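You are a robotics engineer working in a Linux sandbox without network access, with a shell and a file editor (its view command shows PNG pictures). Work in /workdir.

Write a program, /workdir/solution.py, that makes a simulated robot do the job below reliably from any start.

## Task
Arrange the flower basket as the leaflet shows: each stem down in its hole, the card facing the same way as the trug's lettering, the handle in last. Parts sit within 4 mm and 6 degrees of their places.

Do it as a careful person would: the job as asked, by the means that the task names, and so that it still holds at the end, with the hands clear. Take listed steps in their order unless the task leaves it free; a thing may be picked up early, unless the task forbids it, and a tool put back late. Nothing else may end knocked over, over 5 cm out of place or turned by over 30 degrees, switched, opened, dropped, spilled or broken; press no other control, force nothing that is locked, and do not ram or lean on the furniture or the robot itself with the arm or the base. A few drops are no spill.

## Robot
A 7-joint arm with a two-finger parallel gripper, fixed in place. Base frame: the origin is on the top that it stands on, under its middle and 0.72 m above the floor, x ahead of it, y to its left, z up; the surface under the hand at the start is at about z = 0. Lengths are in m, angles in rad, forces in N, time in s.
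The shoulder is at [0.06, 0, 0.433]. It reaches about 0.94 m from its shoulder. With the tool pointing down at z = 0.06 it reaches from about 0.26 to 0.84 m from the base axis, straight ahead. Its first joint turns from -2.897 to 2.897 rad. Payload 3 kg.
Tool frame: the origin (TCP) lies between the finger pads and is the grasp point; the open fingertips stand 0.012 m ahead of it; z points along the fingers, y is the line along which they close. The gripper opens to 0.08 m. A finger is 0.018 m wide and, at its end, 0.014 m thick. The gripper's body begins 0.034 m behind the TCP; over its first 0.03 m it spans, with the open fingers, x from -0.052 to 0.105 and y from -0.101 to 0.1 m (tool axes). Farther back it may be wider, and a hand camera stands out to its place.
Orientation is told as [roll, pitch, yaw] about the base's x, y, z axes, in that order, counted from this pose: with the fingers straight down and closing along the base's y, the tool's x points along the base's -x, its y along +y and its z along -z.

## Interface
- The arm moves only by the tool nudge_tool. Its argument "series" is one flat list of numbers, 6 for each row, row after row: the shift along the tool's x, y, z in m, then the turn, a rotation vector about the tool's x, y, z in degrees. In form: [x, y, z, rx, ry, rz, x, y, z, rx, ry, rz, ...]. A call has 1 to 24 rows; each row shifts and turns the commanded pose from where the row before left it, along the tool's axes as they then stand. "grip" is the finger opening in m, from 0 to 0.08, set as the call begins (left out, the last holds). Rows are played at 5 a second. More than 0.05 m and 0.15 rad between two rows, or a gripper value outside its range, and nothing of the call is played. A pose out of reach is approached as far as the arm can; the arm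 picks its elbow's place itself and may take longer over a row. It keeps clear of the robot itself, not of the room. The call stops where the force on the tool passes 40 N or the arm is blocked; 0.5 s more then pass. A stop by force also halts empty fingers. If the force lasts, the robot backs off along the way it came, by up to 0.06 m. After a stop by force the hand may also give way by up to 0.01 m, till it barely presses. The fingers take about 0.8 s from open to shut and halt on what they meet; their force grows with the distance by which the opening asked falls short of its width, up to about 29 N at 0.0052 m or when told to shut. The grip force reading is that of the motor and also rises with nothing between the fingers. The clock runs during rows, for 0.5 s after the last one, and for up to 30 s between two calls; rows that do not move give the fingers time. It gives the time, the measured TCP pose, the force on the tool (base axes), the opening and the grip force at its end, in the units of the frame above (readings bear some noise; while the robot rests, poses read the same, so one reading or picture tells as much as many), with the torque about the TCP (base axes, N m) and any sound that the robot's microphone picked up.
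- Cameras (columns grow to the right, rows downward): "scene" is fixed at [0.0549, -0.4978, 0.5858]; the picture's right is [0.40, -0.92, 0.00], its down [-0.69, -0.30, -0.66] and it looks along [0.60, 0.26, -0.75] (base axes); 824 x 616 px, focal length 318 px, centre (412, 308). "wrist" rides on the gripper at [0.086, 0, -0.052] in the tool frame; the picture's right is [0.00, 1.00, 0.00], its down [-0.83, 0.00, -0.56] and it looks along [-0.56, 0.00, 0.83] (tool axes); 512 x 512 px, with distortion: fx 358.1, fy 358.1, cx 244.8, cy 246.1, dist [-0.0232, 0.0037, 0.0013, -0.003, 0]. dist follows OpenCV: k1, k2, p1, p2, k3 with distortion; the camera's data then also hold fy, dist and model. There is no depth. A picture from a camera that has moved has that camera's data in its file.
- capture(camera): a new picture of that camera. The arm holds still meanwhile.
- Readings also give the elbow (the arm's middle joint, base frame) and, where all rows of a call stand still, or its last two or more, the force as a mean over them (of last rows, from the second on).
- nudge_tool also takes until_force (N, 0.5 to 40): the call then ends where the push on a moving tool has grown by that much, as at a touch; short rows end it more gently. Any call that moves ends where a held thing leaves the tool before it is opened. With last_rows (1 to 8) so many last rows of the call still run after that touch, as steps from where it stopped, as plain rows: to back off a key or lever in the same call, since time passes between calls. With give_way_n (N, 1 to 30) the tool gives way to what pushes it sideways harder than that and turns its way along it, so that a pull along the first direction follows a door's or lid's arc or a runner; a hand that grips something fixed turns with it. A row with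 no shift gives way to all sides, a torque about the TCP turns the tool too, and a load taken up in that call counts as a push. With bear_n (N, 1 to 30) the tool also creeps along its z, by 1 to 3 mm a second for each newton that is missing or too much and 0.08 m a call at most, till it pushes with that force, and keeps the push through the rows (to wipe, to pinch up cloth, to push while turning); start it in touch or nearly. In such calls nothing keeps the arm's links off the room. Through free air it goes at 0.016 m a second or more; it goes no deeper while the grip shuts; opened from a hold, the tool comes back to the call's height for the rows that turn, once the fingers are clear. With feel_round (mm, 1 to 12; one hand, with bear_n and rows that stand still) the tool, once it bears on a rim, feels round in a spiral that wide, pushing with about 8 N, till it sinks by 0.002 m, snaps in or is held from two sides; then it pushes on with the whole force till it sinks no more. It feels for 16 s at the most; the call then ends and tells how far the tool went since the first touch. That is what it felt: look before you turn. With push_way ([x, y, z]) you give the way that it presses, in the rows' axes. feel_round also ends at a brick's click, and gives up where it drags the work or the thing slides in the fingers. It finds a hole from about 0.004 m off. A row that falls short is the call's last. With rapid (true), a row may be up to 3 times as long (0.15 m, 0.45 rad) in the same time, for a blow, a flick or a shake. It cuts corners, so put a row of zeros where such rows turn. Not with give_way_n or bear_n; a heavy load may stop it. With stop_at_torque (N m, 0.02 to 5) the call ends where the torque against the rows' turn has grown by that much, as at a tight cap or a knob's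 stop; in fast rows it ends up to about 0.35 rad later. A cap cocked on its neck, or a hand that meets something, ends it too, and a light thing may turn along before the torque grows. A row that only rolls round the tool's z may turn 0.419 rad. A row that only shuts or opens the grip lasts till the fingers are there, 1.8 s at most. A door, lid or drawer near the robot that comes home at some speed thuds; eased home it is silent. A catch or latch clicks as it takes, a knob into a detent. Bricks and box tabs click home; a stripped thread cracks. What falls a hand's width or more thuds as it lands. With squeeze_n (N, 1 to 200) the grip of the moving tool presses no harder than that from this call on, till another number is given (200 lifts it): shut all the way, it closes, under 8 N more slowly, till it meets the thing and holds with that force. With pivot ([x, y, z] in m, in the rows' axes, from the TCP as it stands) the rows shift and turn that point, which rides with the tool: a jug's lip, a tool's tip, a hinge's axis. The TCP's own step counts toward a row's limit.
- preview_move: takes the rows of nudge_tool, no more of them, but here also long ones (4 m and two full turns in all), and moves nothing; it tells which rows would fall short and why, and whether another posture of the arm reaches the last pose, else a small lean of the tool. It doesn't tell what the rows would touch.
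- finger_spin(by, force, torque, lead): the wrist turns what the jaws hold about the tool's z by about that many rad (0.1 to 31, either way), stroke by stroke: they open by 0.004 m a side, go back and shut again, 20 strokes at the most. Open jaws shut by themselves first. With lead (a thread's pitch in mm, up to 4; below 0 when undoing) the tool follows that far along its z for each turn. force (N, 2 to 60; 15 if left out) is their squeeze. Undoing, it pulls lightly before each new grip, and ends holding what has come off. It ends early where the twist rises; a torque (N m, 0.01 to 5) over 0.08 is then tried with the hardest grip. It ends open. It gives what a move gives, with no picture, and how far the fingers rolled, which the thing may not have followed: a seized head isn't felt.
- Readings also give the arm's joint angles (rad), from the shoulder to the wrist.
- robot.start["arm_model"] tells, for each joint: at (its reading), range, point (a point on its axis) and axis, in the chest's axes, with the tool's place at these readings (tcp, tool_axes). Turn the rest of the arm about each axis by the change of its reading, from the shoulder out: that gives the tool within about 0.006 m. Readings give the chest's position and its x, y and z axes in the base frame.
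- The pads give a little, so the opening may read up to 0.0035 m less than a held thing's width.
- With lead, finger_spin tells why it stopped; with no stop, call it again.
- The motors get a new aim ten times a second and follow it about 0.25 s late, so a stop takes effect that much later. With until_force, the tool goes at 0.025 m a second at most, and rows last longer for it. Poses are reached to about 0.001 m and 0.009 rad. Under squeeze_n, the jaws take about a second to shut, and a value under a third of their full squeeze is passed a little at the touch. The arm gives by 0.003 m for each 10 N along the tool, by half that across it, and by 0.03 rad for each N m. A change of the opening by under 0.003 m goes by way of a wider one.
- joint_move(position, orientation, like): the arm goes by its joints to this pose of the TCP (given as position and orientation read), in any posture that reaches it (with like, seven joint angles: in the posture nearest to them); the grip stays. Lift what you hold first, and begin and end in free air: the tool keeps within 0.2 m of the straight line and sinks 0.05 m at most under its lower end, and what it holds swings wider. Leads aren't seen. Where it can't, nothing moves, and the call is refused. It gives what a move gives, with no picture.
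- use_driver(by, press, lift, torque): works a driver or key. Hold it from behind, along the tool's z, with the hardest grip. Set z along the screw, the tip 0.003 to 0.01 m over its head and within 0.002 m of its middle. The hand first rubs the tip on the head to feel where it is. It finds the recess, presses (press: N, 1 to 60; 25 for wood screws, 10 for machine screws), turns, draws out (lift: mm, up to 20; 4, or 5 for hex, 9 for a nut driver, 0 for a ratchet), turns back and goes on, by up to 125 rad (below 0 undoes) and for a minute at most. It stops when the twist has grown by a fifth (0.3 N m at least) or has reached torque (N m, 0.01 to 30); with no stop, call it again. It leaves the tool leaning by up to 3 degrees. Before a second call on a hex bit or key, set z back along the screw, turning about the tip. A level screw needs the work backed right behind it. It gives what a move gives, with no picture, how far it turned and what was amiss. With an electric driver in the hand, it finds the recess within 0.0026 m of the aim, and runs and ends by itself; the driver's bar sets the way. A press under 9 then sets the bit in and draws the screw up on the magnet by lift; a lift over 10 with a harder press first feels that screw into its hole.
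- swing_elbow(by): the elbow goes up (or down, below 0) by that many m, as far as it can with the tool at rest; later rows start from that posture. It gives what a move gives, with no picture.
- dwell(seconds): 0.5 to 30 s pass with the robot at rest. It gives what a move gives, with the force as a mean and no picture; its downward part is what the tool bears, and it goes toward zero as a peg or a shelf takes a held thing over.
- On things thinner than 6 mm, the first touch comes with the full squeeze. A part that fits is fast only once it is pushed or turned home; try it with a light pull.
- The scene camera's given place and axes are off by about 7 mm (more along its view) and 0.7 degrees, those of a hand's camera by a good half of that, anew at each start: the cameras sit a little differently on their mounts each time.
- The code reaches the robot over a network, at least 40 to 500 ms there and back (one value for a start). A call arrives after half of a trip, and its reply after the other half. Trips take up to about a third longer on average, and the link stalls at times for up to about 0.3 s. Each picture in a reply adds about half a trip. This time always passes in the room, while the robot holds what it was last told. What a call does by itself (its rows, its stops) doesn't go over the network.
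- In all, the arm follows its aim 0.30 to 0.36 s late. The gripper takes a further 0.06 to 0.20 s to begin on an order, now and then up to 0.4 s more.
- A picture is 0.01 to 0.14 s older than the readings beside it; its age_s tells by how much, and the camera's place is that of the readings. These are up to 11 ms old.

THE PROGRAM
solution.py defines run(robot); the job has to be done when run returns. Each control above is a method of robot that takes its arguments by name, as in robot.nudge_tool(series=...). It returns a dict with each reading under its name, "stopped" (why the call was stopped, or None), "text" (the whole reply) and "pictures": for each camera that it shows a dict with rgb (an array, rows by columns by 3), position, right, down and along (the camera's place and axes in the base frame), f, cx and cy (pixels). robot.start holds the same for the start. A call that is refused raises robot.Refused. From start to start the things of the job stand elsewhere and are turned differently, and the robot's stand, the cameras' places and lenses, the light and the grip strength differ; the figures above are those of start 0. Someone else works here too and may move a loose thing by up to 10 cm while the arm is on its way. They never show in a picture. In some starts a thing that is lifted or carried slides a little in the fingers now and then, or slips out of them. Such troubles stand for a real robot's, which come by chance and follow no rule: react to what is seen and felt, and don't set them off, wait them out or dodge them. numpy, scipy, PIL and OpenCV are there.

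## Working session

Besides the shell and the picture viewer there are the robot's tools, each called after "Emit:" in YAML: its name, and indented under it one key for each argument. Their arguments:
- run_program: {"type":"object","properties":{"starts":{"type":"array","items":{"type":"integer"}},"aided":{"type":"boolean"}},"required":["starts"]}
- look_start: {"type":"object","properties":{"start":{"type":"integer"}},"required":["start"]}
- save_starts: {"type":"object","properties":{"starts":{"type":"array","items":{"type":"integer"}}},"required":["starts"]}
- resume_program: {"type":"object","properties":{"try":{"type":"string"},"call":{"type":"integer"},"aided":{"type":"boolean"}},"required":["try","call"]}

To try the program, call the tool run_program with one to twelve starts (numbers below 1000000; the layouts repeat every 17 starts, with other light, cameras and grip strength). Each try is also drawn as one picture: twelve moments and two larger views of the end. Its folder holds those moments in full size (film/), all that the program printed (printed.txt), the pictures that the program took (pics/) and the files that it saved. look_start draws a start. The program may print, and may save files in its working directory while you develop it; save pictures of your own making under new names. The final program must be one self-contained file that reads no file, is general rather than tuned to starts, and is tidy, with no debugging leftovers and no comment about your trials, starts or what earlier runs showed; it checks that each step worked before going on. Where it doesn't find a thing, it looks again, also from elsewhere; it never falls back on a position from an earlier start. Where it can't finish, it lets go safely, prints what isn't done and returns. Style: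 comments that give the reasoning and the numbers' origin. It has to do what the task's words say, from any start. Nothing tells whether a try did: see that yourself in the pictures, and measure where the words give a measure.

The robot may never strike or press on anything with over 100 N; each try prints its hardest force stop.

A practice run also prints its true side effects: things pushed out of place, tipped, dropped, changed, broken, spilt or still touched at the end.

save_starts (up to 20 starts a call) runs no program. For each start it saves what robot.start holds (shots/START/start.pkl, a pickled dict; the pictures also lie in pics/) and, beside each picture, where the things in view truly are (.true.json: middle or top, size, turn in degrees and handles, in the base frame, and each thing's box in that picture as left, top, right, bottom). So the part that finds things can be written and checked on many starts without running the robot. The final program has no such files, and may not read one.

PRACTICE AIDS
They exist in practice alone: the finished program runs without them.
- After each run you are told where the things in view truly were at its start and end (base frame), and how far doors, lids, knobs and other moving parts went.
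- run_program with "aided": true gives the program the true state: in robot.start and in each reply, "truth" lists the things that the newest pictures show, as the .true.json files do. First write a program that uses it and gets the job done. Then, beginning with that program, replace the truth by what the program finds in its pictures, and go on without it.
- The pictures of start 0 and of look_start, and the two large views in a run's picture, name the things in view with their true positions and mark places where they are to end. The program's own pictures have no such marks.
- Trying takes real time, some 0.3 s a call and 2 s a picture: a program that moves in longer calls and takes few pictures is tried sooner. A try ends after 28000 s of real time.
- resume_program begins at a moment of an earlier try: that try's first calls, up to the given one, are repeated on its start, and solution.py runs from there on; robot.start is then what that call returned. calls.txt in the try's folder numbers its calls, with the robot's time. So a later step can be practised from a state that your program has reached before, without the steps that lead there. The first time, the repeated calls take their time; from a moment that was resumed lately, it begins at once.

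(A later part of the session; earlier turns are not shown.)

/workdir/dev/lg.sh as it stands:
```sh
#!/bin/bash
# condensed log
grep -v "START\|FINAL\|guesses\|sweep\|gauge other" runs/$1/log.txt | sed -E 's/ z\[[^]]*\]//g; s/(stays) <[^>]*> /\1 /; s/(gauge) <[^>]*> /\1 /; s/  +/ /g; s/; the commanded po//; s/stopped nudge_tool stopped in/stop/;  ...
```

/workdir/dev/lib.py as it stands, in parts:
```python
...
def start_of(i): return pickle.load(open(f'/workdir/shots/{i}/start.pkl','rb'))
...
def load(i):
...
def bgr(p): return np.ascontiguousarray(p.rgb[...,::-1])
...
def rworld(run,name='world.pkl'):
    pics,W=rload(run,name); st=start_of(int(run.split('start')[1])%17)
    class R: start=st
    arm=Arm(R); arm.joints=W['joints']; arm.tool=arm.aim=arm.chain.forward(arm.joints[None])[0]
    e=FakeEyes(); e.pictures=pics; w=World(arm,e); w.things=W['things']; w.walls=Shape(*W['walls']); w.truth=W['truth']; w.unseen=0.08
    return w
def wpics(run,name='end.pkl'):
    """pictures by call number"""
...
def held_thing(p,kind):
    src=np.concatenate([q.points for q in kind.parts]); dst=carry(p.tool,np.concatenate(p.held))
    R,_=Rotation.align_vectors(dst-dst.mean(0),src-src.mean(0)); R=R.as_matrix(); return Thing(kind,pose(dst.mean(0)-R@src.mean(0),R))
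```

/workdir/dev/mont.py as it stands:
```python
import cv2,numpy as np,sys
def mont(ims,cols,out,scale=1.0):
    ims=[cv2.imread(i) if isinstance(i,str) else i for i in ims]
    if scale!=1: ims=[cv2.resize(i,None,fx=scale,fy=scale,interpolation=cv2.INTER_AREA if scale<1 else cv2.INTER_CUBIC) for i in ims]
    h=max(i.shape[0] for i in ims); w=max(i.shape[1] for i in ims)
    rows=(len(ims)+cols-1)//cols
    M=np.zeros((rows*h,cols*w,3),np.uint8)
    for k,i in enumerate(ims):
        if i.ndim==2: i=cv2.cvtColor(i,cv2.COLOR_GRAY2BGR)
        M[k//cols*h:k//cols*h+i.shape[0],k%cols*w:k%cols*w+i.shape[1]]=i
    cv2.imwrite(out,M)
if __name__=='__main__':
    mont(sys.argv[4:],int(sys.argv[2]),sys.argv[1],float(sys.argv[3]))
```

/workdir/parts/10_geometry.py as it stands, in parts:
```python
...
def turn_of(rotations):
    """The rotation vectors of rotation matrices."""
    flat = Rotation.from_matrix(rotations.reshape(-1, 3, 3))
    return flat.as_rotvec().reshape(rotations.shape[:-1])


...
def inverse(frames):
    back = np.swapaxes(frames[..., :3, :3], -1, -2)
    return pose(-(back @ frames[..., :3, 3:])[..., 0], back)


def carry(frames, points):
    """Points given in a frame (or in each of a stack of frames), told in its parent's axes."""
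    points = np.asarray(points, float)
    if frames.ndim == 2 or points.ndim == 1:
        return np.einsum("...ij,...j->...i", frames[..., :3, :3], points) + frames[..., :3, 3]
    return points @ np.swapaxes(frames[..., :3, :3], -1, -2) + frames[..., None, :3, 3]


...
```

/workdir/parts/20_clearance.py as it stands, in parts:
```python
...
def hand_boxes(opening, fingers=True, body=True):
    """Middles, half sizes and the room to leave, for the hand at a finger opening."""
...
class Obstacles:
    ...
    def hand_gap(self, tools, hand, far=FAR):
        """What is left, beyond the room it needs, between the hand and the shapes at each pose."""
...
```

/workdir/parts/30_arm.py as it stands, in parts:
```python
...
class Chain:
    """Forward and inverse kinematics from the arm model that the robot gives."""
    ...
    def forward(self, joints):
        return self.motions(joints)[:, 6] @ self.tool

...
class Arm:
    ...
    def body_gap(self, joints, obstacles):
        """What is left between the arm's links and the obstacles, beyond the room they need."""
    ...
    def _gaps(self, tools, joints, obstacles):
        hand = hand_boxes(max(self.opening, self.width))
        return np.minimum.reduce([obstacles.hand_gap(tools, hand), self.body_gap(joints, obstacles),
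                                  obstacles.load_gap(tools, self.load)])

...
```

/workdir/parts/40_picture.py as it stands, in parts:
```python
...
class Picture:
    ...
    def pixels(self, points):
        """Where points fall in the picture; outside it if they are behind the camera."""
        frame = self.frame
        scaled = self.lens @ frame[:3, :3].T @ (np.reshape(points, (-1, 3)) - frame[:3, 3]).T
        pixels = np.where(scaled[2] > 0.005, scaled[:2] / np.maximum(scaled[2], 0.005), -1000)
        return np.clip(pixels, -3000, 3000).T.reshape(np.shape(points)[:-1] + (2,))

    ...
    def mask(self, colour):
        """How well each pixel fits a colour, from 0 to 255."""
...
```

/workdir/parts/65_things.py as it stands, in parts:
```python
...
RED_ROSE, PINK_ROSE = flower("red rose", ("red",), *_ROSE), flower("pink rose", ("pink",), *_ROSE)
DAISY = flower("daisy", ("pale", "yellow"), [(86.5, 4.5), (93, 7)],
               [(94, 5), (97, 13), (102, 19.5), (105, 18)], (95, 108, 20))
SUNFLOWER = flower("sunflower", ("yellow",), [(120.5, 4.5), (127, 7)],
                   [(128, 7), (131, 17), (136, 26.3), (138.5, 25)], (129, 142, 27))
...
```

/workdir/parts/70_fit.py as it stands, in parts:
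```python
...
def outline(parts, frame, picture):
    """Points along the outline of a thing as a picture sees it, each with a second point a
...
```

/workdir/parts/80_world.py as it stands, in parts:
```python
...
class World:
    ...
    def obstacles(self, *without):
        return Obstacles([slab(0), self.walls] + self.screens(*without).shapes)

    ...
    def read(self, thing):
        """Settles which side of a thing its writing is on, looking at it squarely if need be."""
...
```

View /workdir/tmp/a.png

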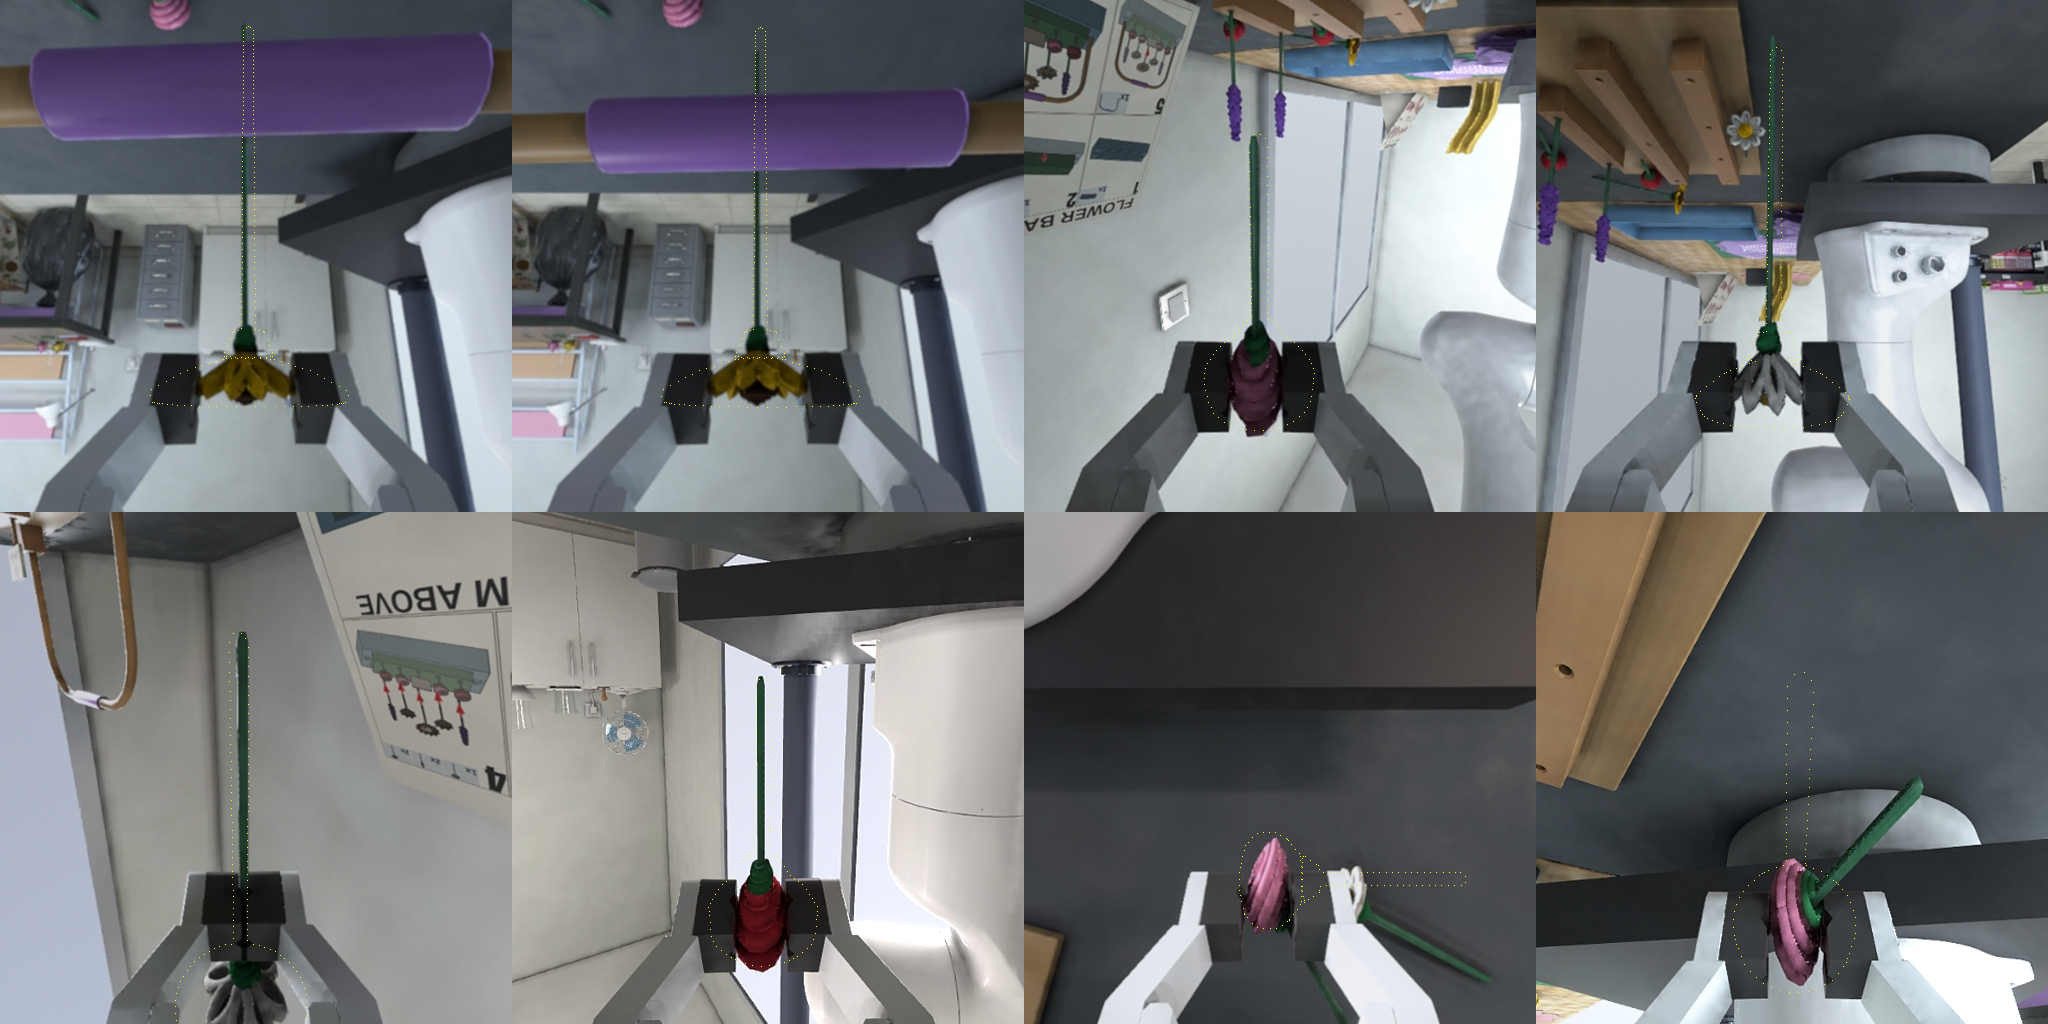

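```bash
cd /workdir; export OMP_NUM_THREADS=1; cat > tmp/g.py <<'E'
exec(open('/workdir/dev/lib.py').read())
for run in ['013_start0','013_start7','013_start11','013_start9']:
    P,W=wpics(run); M=np.array([inverse(p.tool)@p.given for p in P.values()])
    print(run,len(P),'mount',M[:,:3,3].mean(0)*1000,'sd',M[:,:3,3].std(0)*1000,'max',np.abs(M[:,:3,3]-M[:,:3,3].mean(0)).max(0)*1000,'rot sd',np.degrees(turn_of(M[0,:3,:3].T@M[:,:3,:3]).std(0)))
    E=W['error']; print('   error',E[:3,3]*1000,np.degrees(turn_of(E[:3,:3])))
    p=list(P.values())[0]; print('   tcp px',p.pixels(p.tool[:3,3]),p.lens[0],p.lens[1])
E
python3 tmp/g.py; grep -h calibrated runs/011_start{0,7,11,9}/log.txt | cut -c1-250; cat dev/t_cal.py | head -30
```

```text
013_start0 68 mount [ 86.2733  -0.0925 -51.8073] sd [0.2593 0.2521 0.1966] max [0.588  0.7423 0.4363] rot sd [0.0863 0.0744 0.0733]
   error [ 2.0768  4.5774 -1.1745] [ 0.0202  0.339  -0.0582]
   tcp px [232.8802 391.8616] [358.1   0.  244.8] [  0.  358.1 246.1]
013_start7 42 mount [ 86.2959   0.0174 -51.8245] sd [0.2663 0.2955 0.2071] max [0.6742 0.595  0.5289] rot sd [0.0556 0.0688 0.0519]
   error [ 0.7789 -1.3983 -3.5595] [ 0.1895  0.1399 -0.0587]
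   tcp px [239.9328 410.2342] [358.1   0.  244.8] [  0.  358.1 246.1]
013_start11 107 mount [ 86.2572  -0.017  -51.8784] sd [0.349  0.3098 0.2377] max [2.0616 1.1341 0.9371] rot sd [0.0493 0.0603 0.0458]
   error [-0.799   1.1711 -0.6307] [-0.0042  0.4273 -0.1006]
   tcp px [246.1233 405.371 ] [358.1   0.  244.8] [  0.  358.1 246.1]
013_start9 49 mount [ 86.346   -0.0102 -51.8735] sd [0.3368 0.3011 0.4327] max [0.9175 0.8439 2.5276] rot sd [0.0634 0.0623 0.0735]
   error [-1.4376 -2.4518 -0.5934] [0.1093 0.31   0.3287]
   tcp px [248.6437 421.2336] [358.1   0.  244.8] [  0.  358.1 246.1]
[19|34|10] calibrated <trug [ 0.238 -0.426  0.025] z[0. 0. 1.] err[-0.2 -1.2  0. ] dtilt0 dyaw-0.3> 0.99 [ 0.0021  0.0046 -0.0012] [ 0.0004  0.0059 -0.001 ]
[22|40|11] calibrated <trug [0.392 0.149 0.025] z[-0.  0.  1.] err[-0.2 -0.8  0. ] dtilt0 dyaw0.6> 0.991 [ 0.0008 -0.0014 -0.0036] [ 0.0033  0.0024 -0.001 ]
[22|52|16] calibrated <trug [0.373 0.046 0.025] z[-0.  0.  1.] err[0.5 0.  0. ] dtilt0 dyaw-179.8> 0.994 [-0.0014 -0.0025 -0.0006] [0.0019 0.0054 0.0057]
exec(open('/workdir/dev/lib.py').read())
out={}
for i in DATA:
    pics,T=load(i); cam=pics[0].camera
    t0=time.time()
    tr=Thing(TRUG,tframe(T,'trug')); br=Thing(BRICK,tframe(T,'brick'))
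    use=[p for p in pics if p.tag in ('trug','brick','survey')]
    q=fit_outlines([(tr,use,STANDING),(br,use,STANDING)],(0.012,0.008,0.005,0.003,0.002,0.001,0.001),cam)
    def d(t,n): e=inverse(tframe(T,n))@t.frame; return np.round([*e[:2,3]*1000,np.degrees(yaw_of(e))],1)
    e1=cam.error.copy(); out[i]=e1
    res=[]
    for t in (tr,br):
        E=[edges(t.kind.parts,t.frame,p,0.001) for p in use if p.tag!='survey']; o=np.concatenate([e[2][e[3]>0.5] for e in E]); res+=[np.median(o),o.std()]
    cam.error=np.eye(4); tr2=Thing(TRUG,tframe(T,'trug'))
    fit_outlines([(tr2,[p for p in pics if p.tag=='trug'],STANDING)],(0.012,0.008,0.005,0.003,0.002,0.001,0.001),cam)
    e=inverse(e1)@cam.error
    print(i,np.round(q,2),'cam',np.round(e1[:3,3]*1000,1),np.round(np.degrees(turn_of(e1[:3,:3])),2),d(tr,'trug'),d(br,'brick'),np.round(res,2),'| trug only',np.round(e[:3,3]*1000,1),np.round(np.degrees(turn_of(e[:3,:3])),2))
pickle.dump(out,open('/workdir/dev/cal.pkl','wb'))grep: runs/011_start11/log.txt: No such file or directory
```

```bash
cd /workdir; export OMP_NUM_THREADS=1; cat runs/013_start0/pics/044_wrist.json 2>/dev/null || ls runs/013_start0/pics | head -30; cat > tmp/g.py <<'E'
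exec(open('/workdir/dev/lib.py').read())
P,W=wpics('013_start0')
for c in (40,44,89,91,105):
    p=P[c]; k=PINK_ROSE if c<50 else DAISY; th=held_thing(p,k); own=inverse(p.tool)@th.frame
    print(c,own[:3,3]*1000,own[:3,2],(inverse(p.tool)@p.given)[:3,3]*1000, p.pixels(carry(th.frame,[(0,0,0),(0,0,.04)])).ravel())
E
python3 tmp/g.py; python3 - <<'E'
import pickle
s=pickle.load(open('/workdir/shots/0/start.pkl','rb')); print({k:v for k,v in s['pictures']['wrist'].items() if k!='rgb'}); print(s['position'],s['orientation'])
E
```

```text
{"position": [0.1957, -0.2962, 0.132], "right": [-0.651, -0.7591, 0.0019], "down": [-0.6335, 0.5447, 0.5495], "along": [-0.4181, 0.3565, -0.8355], "f": 358.1, "cx": 244.8, "cy": 246.1, "fy": 358.1, "dist": [-0.0232, 0.0037, 0.0013, -0.003, 0], "model": "radial", "age_s": 0.105}40 [61.0803  0.     19.9322] [-0.9659  0.     -0.2588] [ 86.7175  -0.2268 -51.5197] [233.3634 133.0952 233.9703 304.031 ]
44 [60.9991  0.332  19.8729] [-0.9661 -0.0022 -0.2583] [ 86.439   -0.1491 -52.1394] [233.9276 132.179  234.7212 302.6129]
89 [72.4411  0.     71.4739] [-0.7071 -0.     -0.7071] [ 85.7432   0.3177 -52.0052] [235.7818  42.0827 234.7353 163.6284]
91 [72.0662  1.3335 71.8022] [-0.7042 -0.0094 -0.7099] [ 86.6933  -0.3518 -51.9915] [240.3845  48.0471 238.9644 168.2957]
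105 [72.3969  1.0674 71.5276] [-0.7068 -0.0083 -0.7074] [ 86.6582  -0.0214 -51.9568] [239.0019  47.049  237.4879 167.9002]
{'position': array([ 0.3003, -0.4017,  0.4428]), 'right': array([-0.0037,  1.    , -0.0012]), 'down': array([0.8274, 0.0037, 0.5615]), 'along': array([ 0.5615,  0.001 , -0.8274]), 'f': 358.1, 'cx': 244.8, 'cy': 246.1, 'fy': 358.1, 'dist': array([-0.0232,  0.0037,  0.0013, -0.003 ,  0.    ]), 'model': 'radial', 'age_s': 0.12}
[0.3864, -0.4014, 0.3907] [0.0, 0.0, 0.0]
```

```bash
cd /workdir; export OMP_NUM_THREADS=1; cat > tmp/g.py <<'E'
exec(open('/workdir/dev/lib.py').read())
L=[('013_start11',219,SUNFLOWER),('013_start0',44,PINK_ROSE),('013_start0',91,DAISY),('013_start7',43,DAISY),('013_start9',43,RED_ROSE)]
ims=[];cache={}
for run,c,k in L:
    P,W=cache.setdefault(run,wpics(run)); p=P[c]; th=held_thing(p,k)
    z=2; x0=245-40
    for src in (bgr(p),cv2.cvtColor(p.mask('green'),cv2.COLOR_GRAY2BGR)):
        im=cv2.resize(src[:450,x0:x0+80],None,fx=z,fy=z,interpolation=cv2.INTER_NEAREST)
        for x,y in p.pixels(outline(k.parts,th.frame,p)[0]): cv2.circle(im,(int((x-x0+.5)*z),int((y+.5)*z)),1,(0,0,255),-1)
        ims.append(im)
cv2.imwrite('tmp/a.png',np.hstack(ims))
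E
python3 tmp/g.py
```

```text
(no output)
```

View /workdir/tmp/a.png

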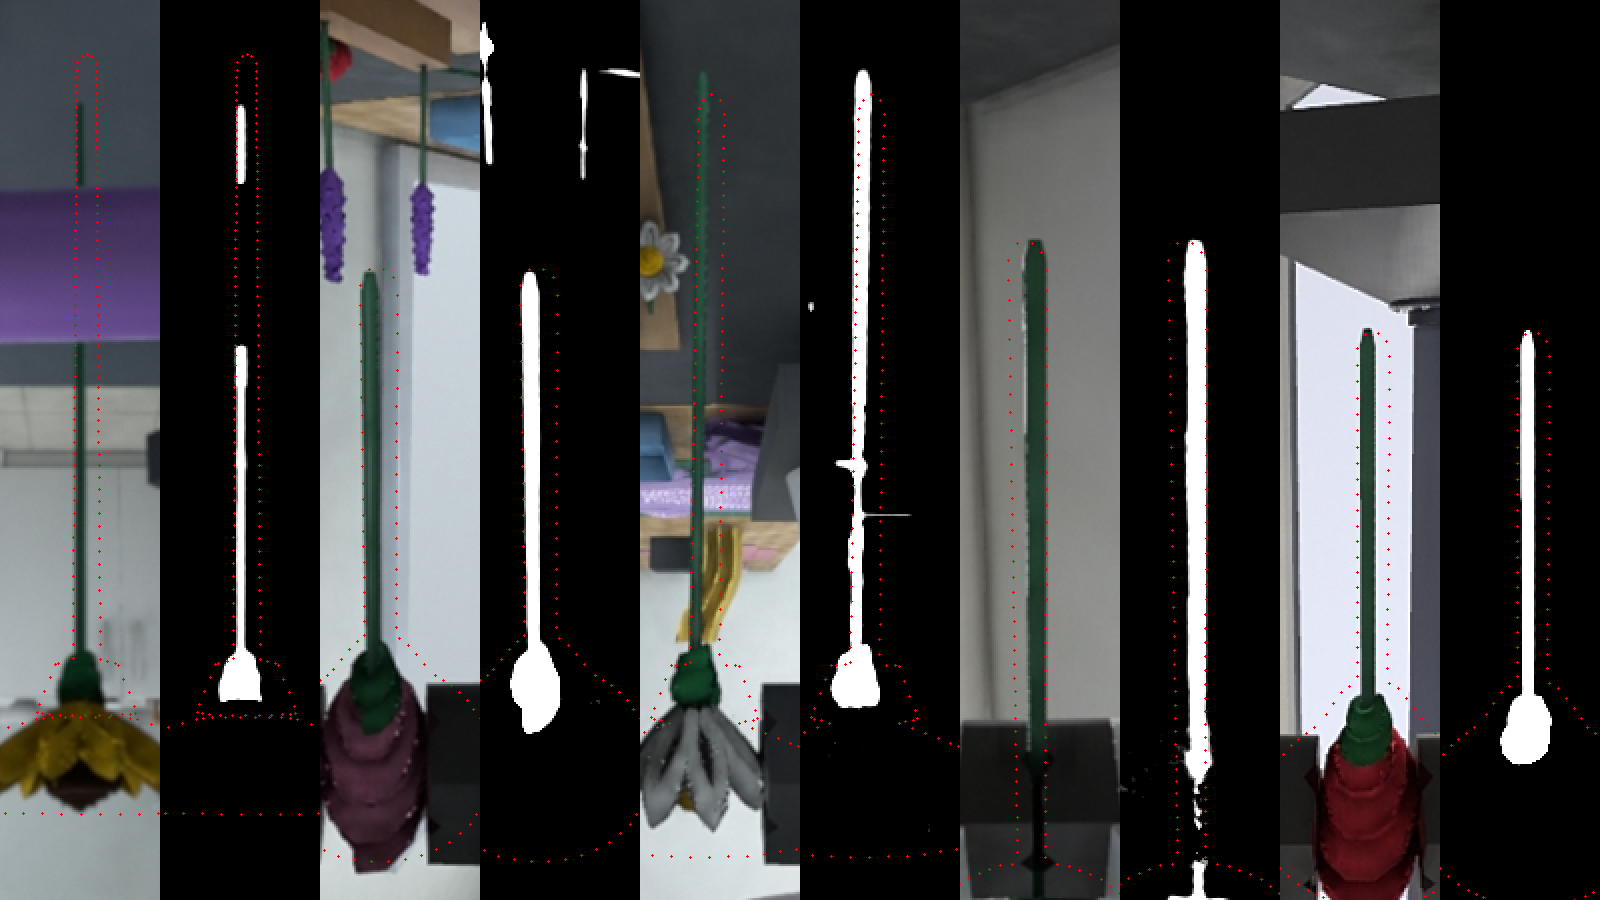

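```bash
cd /workdir; for k in 2; do echo == $k; dev/lg.sh 013_start$k 170| grep -v "stays <trug\|stays <.* err.* [23] [0-9.]* [0-9.]* [0-9.e-]* [0-9.]*$" | head -42; done; echo == 1;  dev/lg.sh 013_start1 170| grep -v "stays <" | head -18; echo == 10;  dev/lg.sh 013_start10 170| grep -v "stays <[tb]" | head -40
```

```text
== 2
[0|0|14] PLAN brick in the trug 0.922 <brick [ 0.263 -0.148 0.037] err[-0.2 0.1 0. ] dtilt0 dyaw179.9> -36/w54/z54/o80
[4|16|15] stays <brick [ 0.263 -0.148 0.037] err[ 0.4 0.2 -0. ] dtilt0 dyaw179.9> 1 1 1 0.00067 0.687
[6|21|15] reached <brick [ 0.263 -0.148 0.037] err[ 0.4 0.2 -0. ] dtilt0 dyaw179.9> [ 0.5 -0.1 -0.6] [ 0.6 0. -1. ]
[7|24|15] gripped 0.0533 0.054
[10|28|15] gauge <brick [ 0.235 -0.118 0.135] err[-0.9 0.6 -0.3] dtilt0 dyaw-0.1> 1.23 0.985 0.929 [-0. -0.3 -0. ] [ 0. 0.2 -0.1] 0.0533
[11|34|19] stop row 7: the held thing left the toolse is now the measured one [-0.6, -0.5, -0.3]
[11|34|19] SOUND ['heard: thud']
[11|34|19] MISHAP the brick slipped out
[17|46|24] settle <brick [ 0.242 -0.122 0.037] err[-0.2 0.1 0. ] dtilt0 dyaw-179.6> 2 0.946 0.961 [0.84 0.84 0.53 0.93 0.53 0.93]
[17|46|26] PLAN brick in the trug 1.29 <brick [ 0.242 -0.122 0.037] err[-0.2 0.1 0. ] dtilt0 dyaw-179.6> -36/w54/z54/o80
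[21|57|27] stays <brick [ 0.242 -0.122 0.037] err[0. 0.5 0. ] dtilt0 dyaw-179.5> 1 1 1 0.000561 0.687
[23|62|27] reached <brick [ 0.242 -0.122 0.037] err[0. 0.5 0. ] dtilt0 dyaw-179.5> [-0.3 -0.6 -0.8] [ 0. -0.1 0.3]
[24|64|27] gripped 0.0536 0.054
[26|67|27] gauge <brick [ 0.242 -0.121 0.076] err[-0. 1. 0.3] dtilt0 dyaw0.2> 1.18 0.968 1 [ 0.1 -0.1 -0.1] [-0. -0.4 0.2] 0.0536
[28|76|31] stopped joint_move the held thing left the toolse is now the measured one [0.1, -1.0, 0.7]
[28|76|31] SOUND ['heard: thud']
[28|76|31] MISHAP the brick slipped out
[35|88|36] settle <brick [ 0.246 -0.108 0.037] err[ 0.1 0.1 -0. ] dtilt0 dyaw179.5> 2 0.774 0.807 [0.56 0.56 0.42 0.74 0.42 0.74]
[35|88|41] PLAN brick in the trug 1.47 <brick [ 0.246 -0.108 0.037] err[ 0.1 0.1 -0. ] dtilt0 dyaw179.5> 0/w54/z54/o80
[40|107|42] stays <brick [ 0.246 -0.108 0.037] err[ 0.4 -0.3 -0. ] dtilt0 dyaw179.6> 1 0.981 1 0.000673 0.853
[42|112|42] reached <brick [ 0.246 -0.108 0.037] err[ 0.4 -0.3 -0. ] dtilt0 dyaw179.6> [ 0.1 -0.1 0.4] [ 0.7 -0.9 -0.4]
[43|114|42] gripped 0.0533 0.054
[46|120|43] gauge <brick [ 0.247 -0.232 0.141] err[-0.2 -0.4 -0. ] dtilt0 dyaw-180.0> 1.08 0.915 0.937 [-0.3 -0.3 -0.3] [ 0.2 0.3 -0.4] 0.0533
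[47|120|44] gauge <brick [ 0.247 -0.232 0.141] err[-0. -0.4 -0.1] dtilt0 dyaw180.0> 1.1 0.932 0.937 [-0. -0.1 -0. ] [-0. 0. 0.] 0.0533
[57|146|52] above <brick [0.329 0.144 0.085] err[ 0.3 0.5 -0.5] dtilt-1 dyaw179.9>
[59|153|52] stop row 17: touch [-0.6, -0.1, 0.8]
[59|153|52] felt <brick [0.329 0.143 0.042] err[-0.6 -0.3 -0.4] dtilt-1 dyaw-179.3> [ 0.7 -0. ] depth 37.4 of 0.038 [-0.6 -0.1 0.8]
[66|170|56] PLAN daisy in hole 2 of the back row inf None None
[66|170|57] LAY ANEW <daisy [0.193 0.161 0.012] err[-0.3 0.7 -0.2] dtilt0> rim/w13/z102/o29R 1.17
[69|176|57] stays <daisy [0.193 0.16 0.012] err[ 0.4 0.4 -0.2] dtilt0> 1 0.87 1 0.000792 0.517
[71|182|57] reached <daisy [0.193 0.16 0.012] err[ 0.4 0.4 -0.2] dtilt0> [ 0. -0.6 0. ] [ 0.9 -0.1 -0.4]
[72|183|57] gripped 0.0104 0.013
[75|188|57] gauge <daisy [0.194 0.161 0.122] err[ 6.7 -6.5 4.4] dtilt5> 0.059 0.049 0.797 [-0. -0. -0.] [-0. -0. -0.1] 0.006
[77|197|62] gauge <daisy [0.02 0.461 0.065] err[ 4.4 -6. 8.5] dtilt9> 0.0793 0.0588 0.797 [-0. -0. -0.] [ 0. -0. -0.1] 0.006
[78|200|62] stop row 10: touch [-0.5, -1.9, 2.1]
[85|213|65] settle <daisy [0.021 0.464 0.012] err[-0.5 -0.4 1.2] dtilt-1> 2 0.804 0.767 [0.58 0.13 0.23 0.71 0.27 0.7 ]
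[85|213|69] PLAN daisy in hole 2 of the back row 0.228 <daisy [0.021 0.464 0.012] err[-0.5 -0.4 1.2] dtilt-1> 35/w40/z102/o56
[88|222|69] stays <daisy [0.021 0.464 0.012] err[-0.1 -0.1 1.2] dtilt-1> 1 0.792 1 0.000671 0.564
[90|227|69] reached <daisy [0.021 0.464 0.012] err[-0.1 -0.1 1.2] dtilt-1> [-1. -1.1 0.5] [-0.2 0.5 0.2]
[91|230|69] gripped 0.0175 0.04
[93|233|70] gauge <daisy [0.021 0.464 0.053] err[-0.7 1.8 1.6] dtilt0> 0.427 0.375 0.789 [0.1 0.4 0. ] [ 0.2 0.1 -0.1] 0.0174
[96|243|72] gauge <daisy [0.394 0.234 0.184] err[ 1.2 -0.5 1.4] dtilt-1> 0.432 0.325 0.789 [0. 0.2 0.1] [ 0.4 -0. -0.3] 0.0174
== 1
[0|0|8] PLAN brick in the trug 0.464 <brick [ 0.618 -0.2 0.037] err[-0.6 0.2 -0. ] dtilt0 dyaw-0.1> 0/w54/z54/o80
[7|19|8] reached <brick [ 0.619 -0.199 0.037] err[-0.2 0.5 -0. ] dtilt0 dyaw-0.1> [0.1 0.4 0.1] [ 0. -0.5 0.1]
[8|21|8] gripped 0.054 0.054
[11|26|9] gauge <brick [ 0.585 -0.187 0.136] err[0. 0.1 0.2] dtilt0 dyaw179.9> 1.25 0.987 1 [-0. -0.2 0.1] [0.5 0. 0.2] 0.054
[13|34|12] gauge <brick [0.413 0.053 0.13 ] err[-0.3 0.5 0. ] dtilt0 dyaw179.9> 1.13 0.907 1 [-0. 0. -0.1] [-0.1 -0.1 -0.1] 0.054
[20|45|12] above <brick [0.363 0.003 0.084] err[0.1 0.4 0. ] dtilt0 dyaw179.9>
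[22|53|12] stop row 18: touch [1.4, 0.3, 0.4]
[22|53|12] felt <brick [0.363 0.004 0.041] err[0.4 0.8 0.1] dtilt0 dyaw179.9> [ 0.3 -1. ] depth 37.9 of 0.038 [1.4 0.3 0.4]
[29|68|15] PLAN red rose in hole 1 of the front row inf None None
[29|68|33] LAY ANEW <lavender [0.265 0.274 0.08 ] err[-0.8 0.6 -0.5] dtilt-0> 20/w14/z118/o30 0.193
[35|102|34] reached <lavender [0.266 0.274 0.081] err[-0.2 0.6 -0.5] dtilt-0> [-0.1 0.6 -1. ] [-0.3 -0.4 0.2]
[36|104|34] gripped 0.0091 0.014
[39|108|34] gauge <lavender [0.263 0.272 0.183] err[-1.1 0.5 -0.6] dtilt-0> 0.594 0.4 0.772 [-0. -0.2 0. ] [ 0.4 0. -0.1] 0.009
[39|108|36] MISHAP there is no room to set the lavender down as it is held
[39|108|39] MISHAP there is no room to set the lavender down as it is held
[39|108|42] MISHAP there is no room to set the lavender down as it is held
[39|108|45] MISHAP there is no room to set the lavender down as it is held
[39|108|47] MISHAP there is no room to set the lavender down as it is held
== 10
[0|0|6] PLAN brick in the trug 0.325 <brick [0.778 0.283 0.037] err[-0.1 -0.8 -0. ] dtilt0 dyaw-179.6> 0/w54/z54/o80
[6|14|7] reached <brick [0.778 0.284 0.037] err[-0. -0. -0.] dtilt0 dyaw-179.6> [-0.1 0. 0.4] [ 0.3 -0.6 -0.4]
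[7|16|7] gripped 0.0533 0.054
[10|21|7] gauge <brick [0.744 0.271 0.136] err[ 0.3 0.3 -0.6] dtilt1 dyaw0.3> 1.2 0.943 0.946 [0. 0.3 1. ] [-0.7 0.3 0.2] 0.0533
[12|25|8] gauge <brick [0.552 0.219 0.129] err[-0.4 -0.3 -0.1] dtilt1 dyaw-0.0> 1.21 0.956 0.932 [-0. 0.2 0. ] [-0.5 -0.1 -0.1] 0.0533
[15|29|8] above <brick [0.501 0.269 0.084] err[-0.6 -0.1 -0.2] dtilt-1 dyaw0.2>
[17|36|8] felt <brick [0.502 0.269 0.041] err[-0.7 -0. -1.2] dtilt-1 dyaw0.1> [ 0.3 -0.7] depth 38.2 of 0.038 [ 0.1 -0.4 -0.8]
[24|50|34] PLAN lavender in hole 5 of the back row 0.058 <lavender [0.195 0.381 0.08 ] err[-0. -0.7 -0.5] dtilt-0> 0/w14/z118/o30
[27|78|34] stays <lavender [0.195 0.382 0.08 ] err[-0.1 -0.4 -0.5] dtilt-0> 1 0.483 0.822 0.000541 0.645
[29|83|34] reached <lavender [0.195 0.382 0.08 ] err[-0.1 -0.4 -0.5] dtilt-0> [-1.9 -1.7 0.1] [0. 0.3 0.8]
[30|84|34] gripped 0.0084 0.014
[33|88|35] gauge <lavender [0.195 0.381 0.183] err[-0.5 0.4 0.2] dtilt-0> 0.545 0.283 0.731 [-0. 0.1 0. ] [-0.6 -0.2 -0. ] 0.0084
[35|92|36] gauge <lavender [0.502 0.186 0.206] err[0.7 0.5 0.3] dtilt-0> 0.522 0.368 0.731 [-0. 0.2 0. ] [-0.6 -0. -0. ] 0.0084
[38|96|37] above <lavender [0.501 0.188 0.147] err[0.2 1.5 0.2] dtilt-1>
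[40|103|37] felt <lavender [0.5 0.187 0.115] err[0.3 0.7 0.4] dtilt-1> [-0.8 -0.8] depth 27.1 of 0.028 [0.9 0.2 0.3]
[47|114|39] stays <lavender [0.5 0.188 0.114] err[-0.4 -0.2 0.5] dtilt-1> 2 0.676 1 0.00266 0.842
[47|114|43] PLAN daisy in hole 2 of the back row 1.27 <daisy [0.267 0.183 0.012] err[-0.4 -0.3 -0.2] dtilt0> 45/w40/z102/o56
[51|125|43] stays <daisy [0.266 0.183 0.012] err[-0.8 -0.2 -0.2] dtilt0> 1 0.876 1 0.000533 0.504
[53|130|43] reached <daisy [0.266 0.183 0.012] err[-0.8 -0.2 -0.2] dtilt0> [ 0.2 -0.2 -0.4] [0.3 0.5 1.4]
[54|132|43] gripped 0.0183 0.04
[57|136|44] gauge <daisy [0.266 0.183 0.122] err[ 1.2 -0.3 -0.2] dtilt0> 0.48 0.354 0.784 [ 0. -0.3 0. ] [ 0.3 0. -0.3] 0.0183
[61|147|46] gauge <daisy [0.559 0.271 0.214] err[-0.7 -0.1 1. ] dtilt-1> 0.492 0.333 0.778 [ 0.1 -0. 0. ] [-0.2 0.2 0.2] 0.0183
[68|156|46] above <daisy [0.528 0.303 0.129] err[ 0.2 -0.2 1. ] dtilt0>
[70|162|46] felt <daisy [0.529 0.302 0.097] err[-0.2 0.5 0.9] dtilt0> [-0.2 0.6] depth 27.1 of 0.028 [-0.1 0. 3.2]
[77|173|48] stays <daisy [0.528 0.303 0.096] err[-1.2 -2. -0.1] dtilt-2> 2 0.357 1 0.00132 0.473
[77|173|48] MISHAP the daisy is not in its place
[82|181|50] stays <pink rose [0.386 0.177 0.015] err[-0.2 -0.5 0. ] dtilt0> 2 0.846 0.797 0.000136 0.587
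[82|181|50] stays <lavender [0.5 0.189 0.114] err[-0.6 -0.4 0.5] dtilt-1> 2 0.758 1 0.00245 0.73
[87|194|54] settle <daisy [0.336 0.368 0.05 ] FALSE? dtilt112> 2 0.257 0.175 [-0.14 -0.07]
[89|199|55] settle <daisy [0.384 0.398 0.062] FALSE? dtilt-3> 2 0.0656 0.0145 [-0.29 -0.19 -0.2 ]
[93|206|57] settle <daisy [0.509 0.253 0.157] FALSE? dtilt122> 2 0.226 0.208 [-0.16 -0.05 -0.14]
[95|211|59] settle <daisy [0.351 0.369 0.02 ] FALSE? dtilt76> 2 0.183 0.217 [-0.1 -0.15 -0.19 -0.06 0.03]
[95|211|60] settle <daisy [0.41 0.4 0.11] FALSE? dtilt94> 2 0.161 0.0638 [-0.28 -0.2 -0.21]
[110|242|67] settle <daisy [0.107 0.309 0.082] FALSE? dtilt30> 2 0.02 0 [-0.3]
[113|251|69] settle <daisy [0.152 0.246 0.062] FALSE? dtilt-84> 2 0.02 0.0286 [-0.27 -0.23 -0.26 -0.14]
[137|302|84] settle <daisy [0.2 0.391 0.124] FALSE? dtilt-45> 2 0.288 0.185 [-0.19 -0.06 -0.16 -0.17]
[175|395|97] PLAN daisy in hole 2 of the back row inf None None
[175|395|98] LAY ANEW <daisy [0.025 0.27 0.016] err[-0.9 4. 0.6] dtilt-0> rim/w13/z102/o29R 1.23
[180|408|99] stays <daisy [0.026 0.267 0.016] err[-0.4 1.2 0.8] dtilt-0> 1 0.89 1 0.00349 0.547
[182|413|99] reached <daisy [0.026 0.267 0.016] err[-0.4 1.2 0.8] dtilt-0> [ 0.2 0.1 -0.2] [ 0.6 -0.2 -0.3]
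```

```bash
cd /workdir; export OMP_NUM_THREADS=1; cat > tmp/g.py <<'E'
exec(open('/workdir/dev/lib.py').read())
for run,cs in (('013_start4',(41,)),('013_start9',(39,43)),('013_start11',(70,76))):
    W=pickle.load(open('runs/%s/end.pkl'%run,'rb'))
    for m in W['pics']:
        if m['call'] in cs: print(run,m['call'],m['joints'],m['tool'][:3,3],m['tool'][:3,2])
ch=Chain(start_of(4)); print(ch.low,ch.high)
w=rworld('013_start4','end.pkl'); ob=w.obstacles(); arm=w.arm
Q=arm.joints+np.random.default_rng(0).normal(size=(300,7))*0.3
t=time.process_time(); g=arm._gaps(ch.forward(Q),Q,ob); print(time.process_time()-t)
t=time.process_time(); g=arm.body_gap(Q,ob); print(time.process_time()-t)
t=time.process_time(); g=ob.hand_gap(ch.forward(Q),hand_boxes(0.08)); print(time.process_time()-t)
E
python3 tmp/g.py; sed -n 38,46p runs/013_start9/calls.txt; sed -n 68,78p runs/013_start11/calls.txt
```

```text
013_start4 41 [ 0.639  0.515 -0.85   2.84  -2.053 -0.429 -1.1  ] [0.2276 0.0142 0.1296] [-0.2376  0.0438 -0.9704]
013_start9 39 [ 0.92   0.581 -0.08   2.429 -0.471  0.525 -0.239] [0.3315 0.2671 0.0585] [-0.0155 -0.4239 -0.9056]
013_start9 43 [-0.023  0.321  0.166  2.435  0.339  1.48  -2.951] [0.3138 0.1122 0.2181] [-0.875   0.237  -0.4221]
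013_start11 70 [ 1.199  0.637 -0.578  2.766  2.564  0.524  0.763] [0.3096 0.0667 0.0585] [ 0.2244  0.1369 -0.9648]
013_start11 76 [ 1.389  0.497 -0.754  2.829 -1.407  0.969 -3.14 ] [ 0.3661 -0.0238  0.176 ] [ 0.4815 -0.8368 -0.2607]
[-2.8623 -1.7279 -2.8623  0.1047 -2.8623 -0.576  -3.6477] [2.8623 1.7279 2.8623 3.0369 2.8623 3.1241 2.0769]
0.10351168100000008
0.045802978999999855
0.05554210000000026
38 103.9 s nudge_tool
39 104.3 s capture
40 109.9 s nudge_tool
41 115.8 s joint_move
42 116.1 s capture
43 119.0 s nudge_tool
44 119.4 s capture
45 121.8 s nudge_tool
46 123.2 s nudge_tool
68 170.3 s nudge_tool
69 173.6 s nudge_tool
70 174.1 s capture
71 179.0 s nudge_tool
72 183.7 s joint_move
73 187.0 s nudge_tool
74 194.3 s joint_move
75 194.8 s capture
76 197.3 s nudge_tool
77 197.9 s capture
78 200.4 s nudge_tool
```

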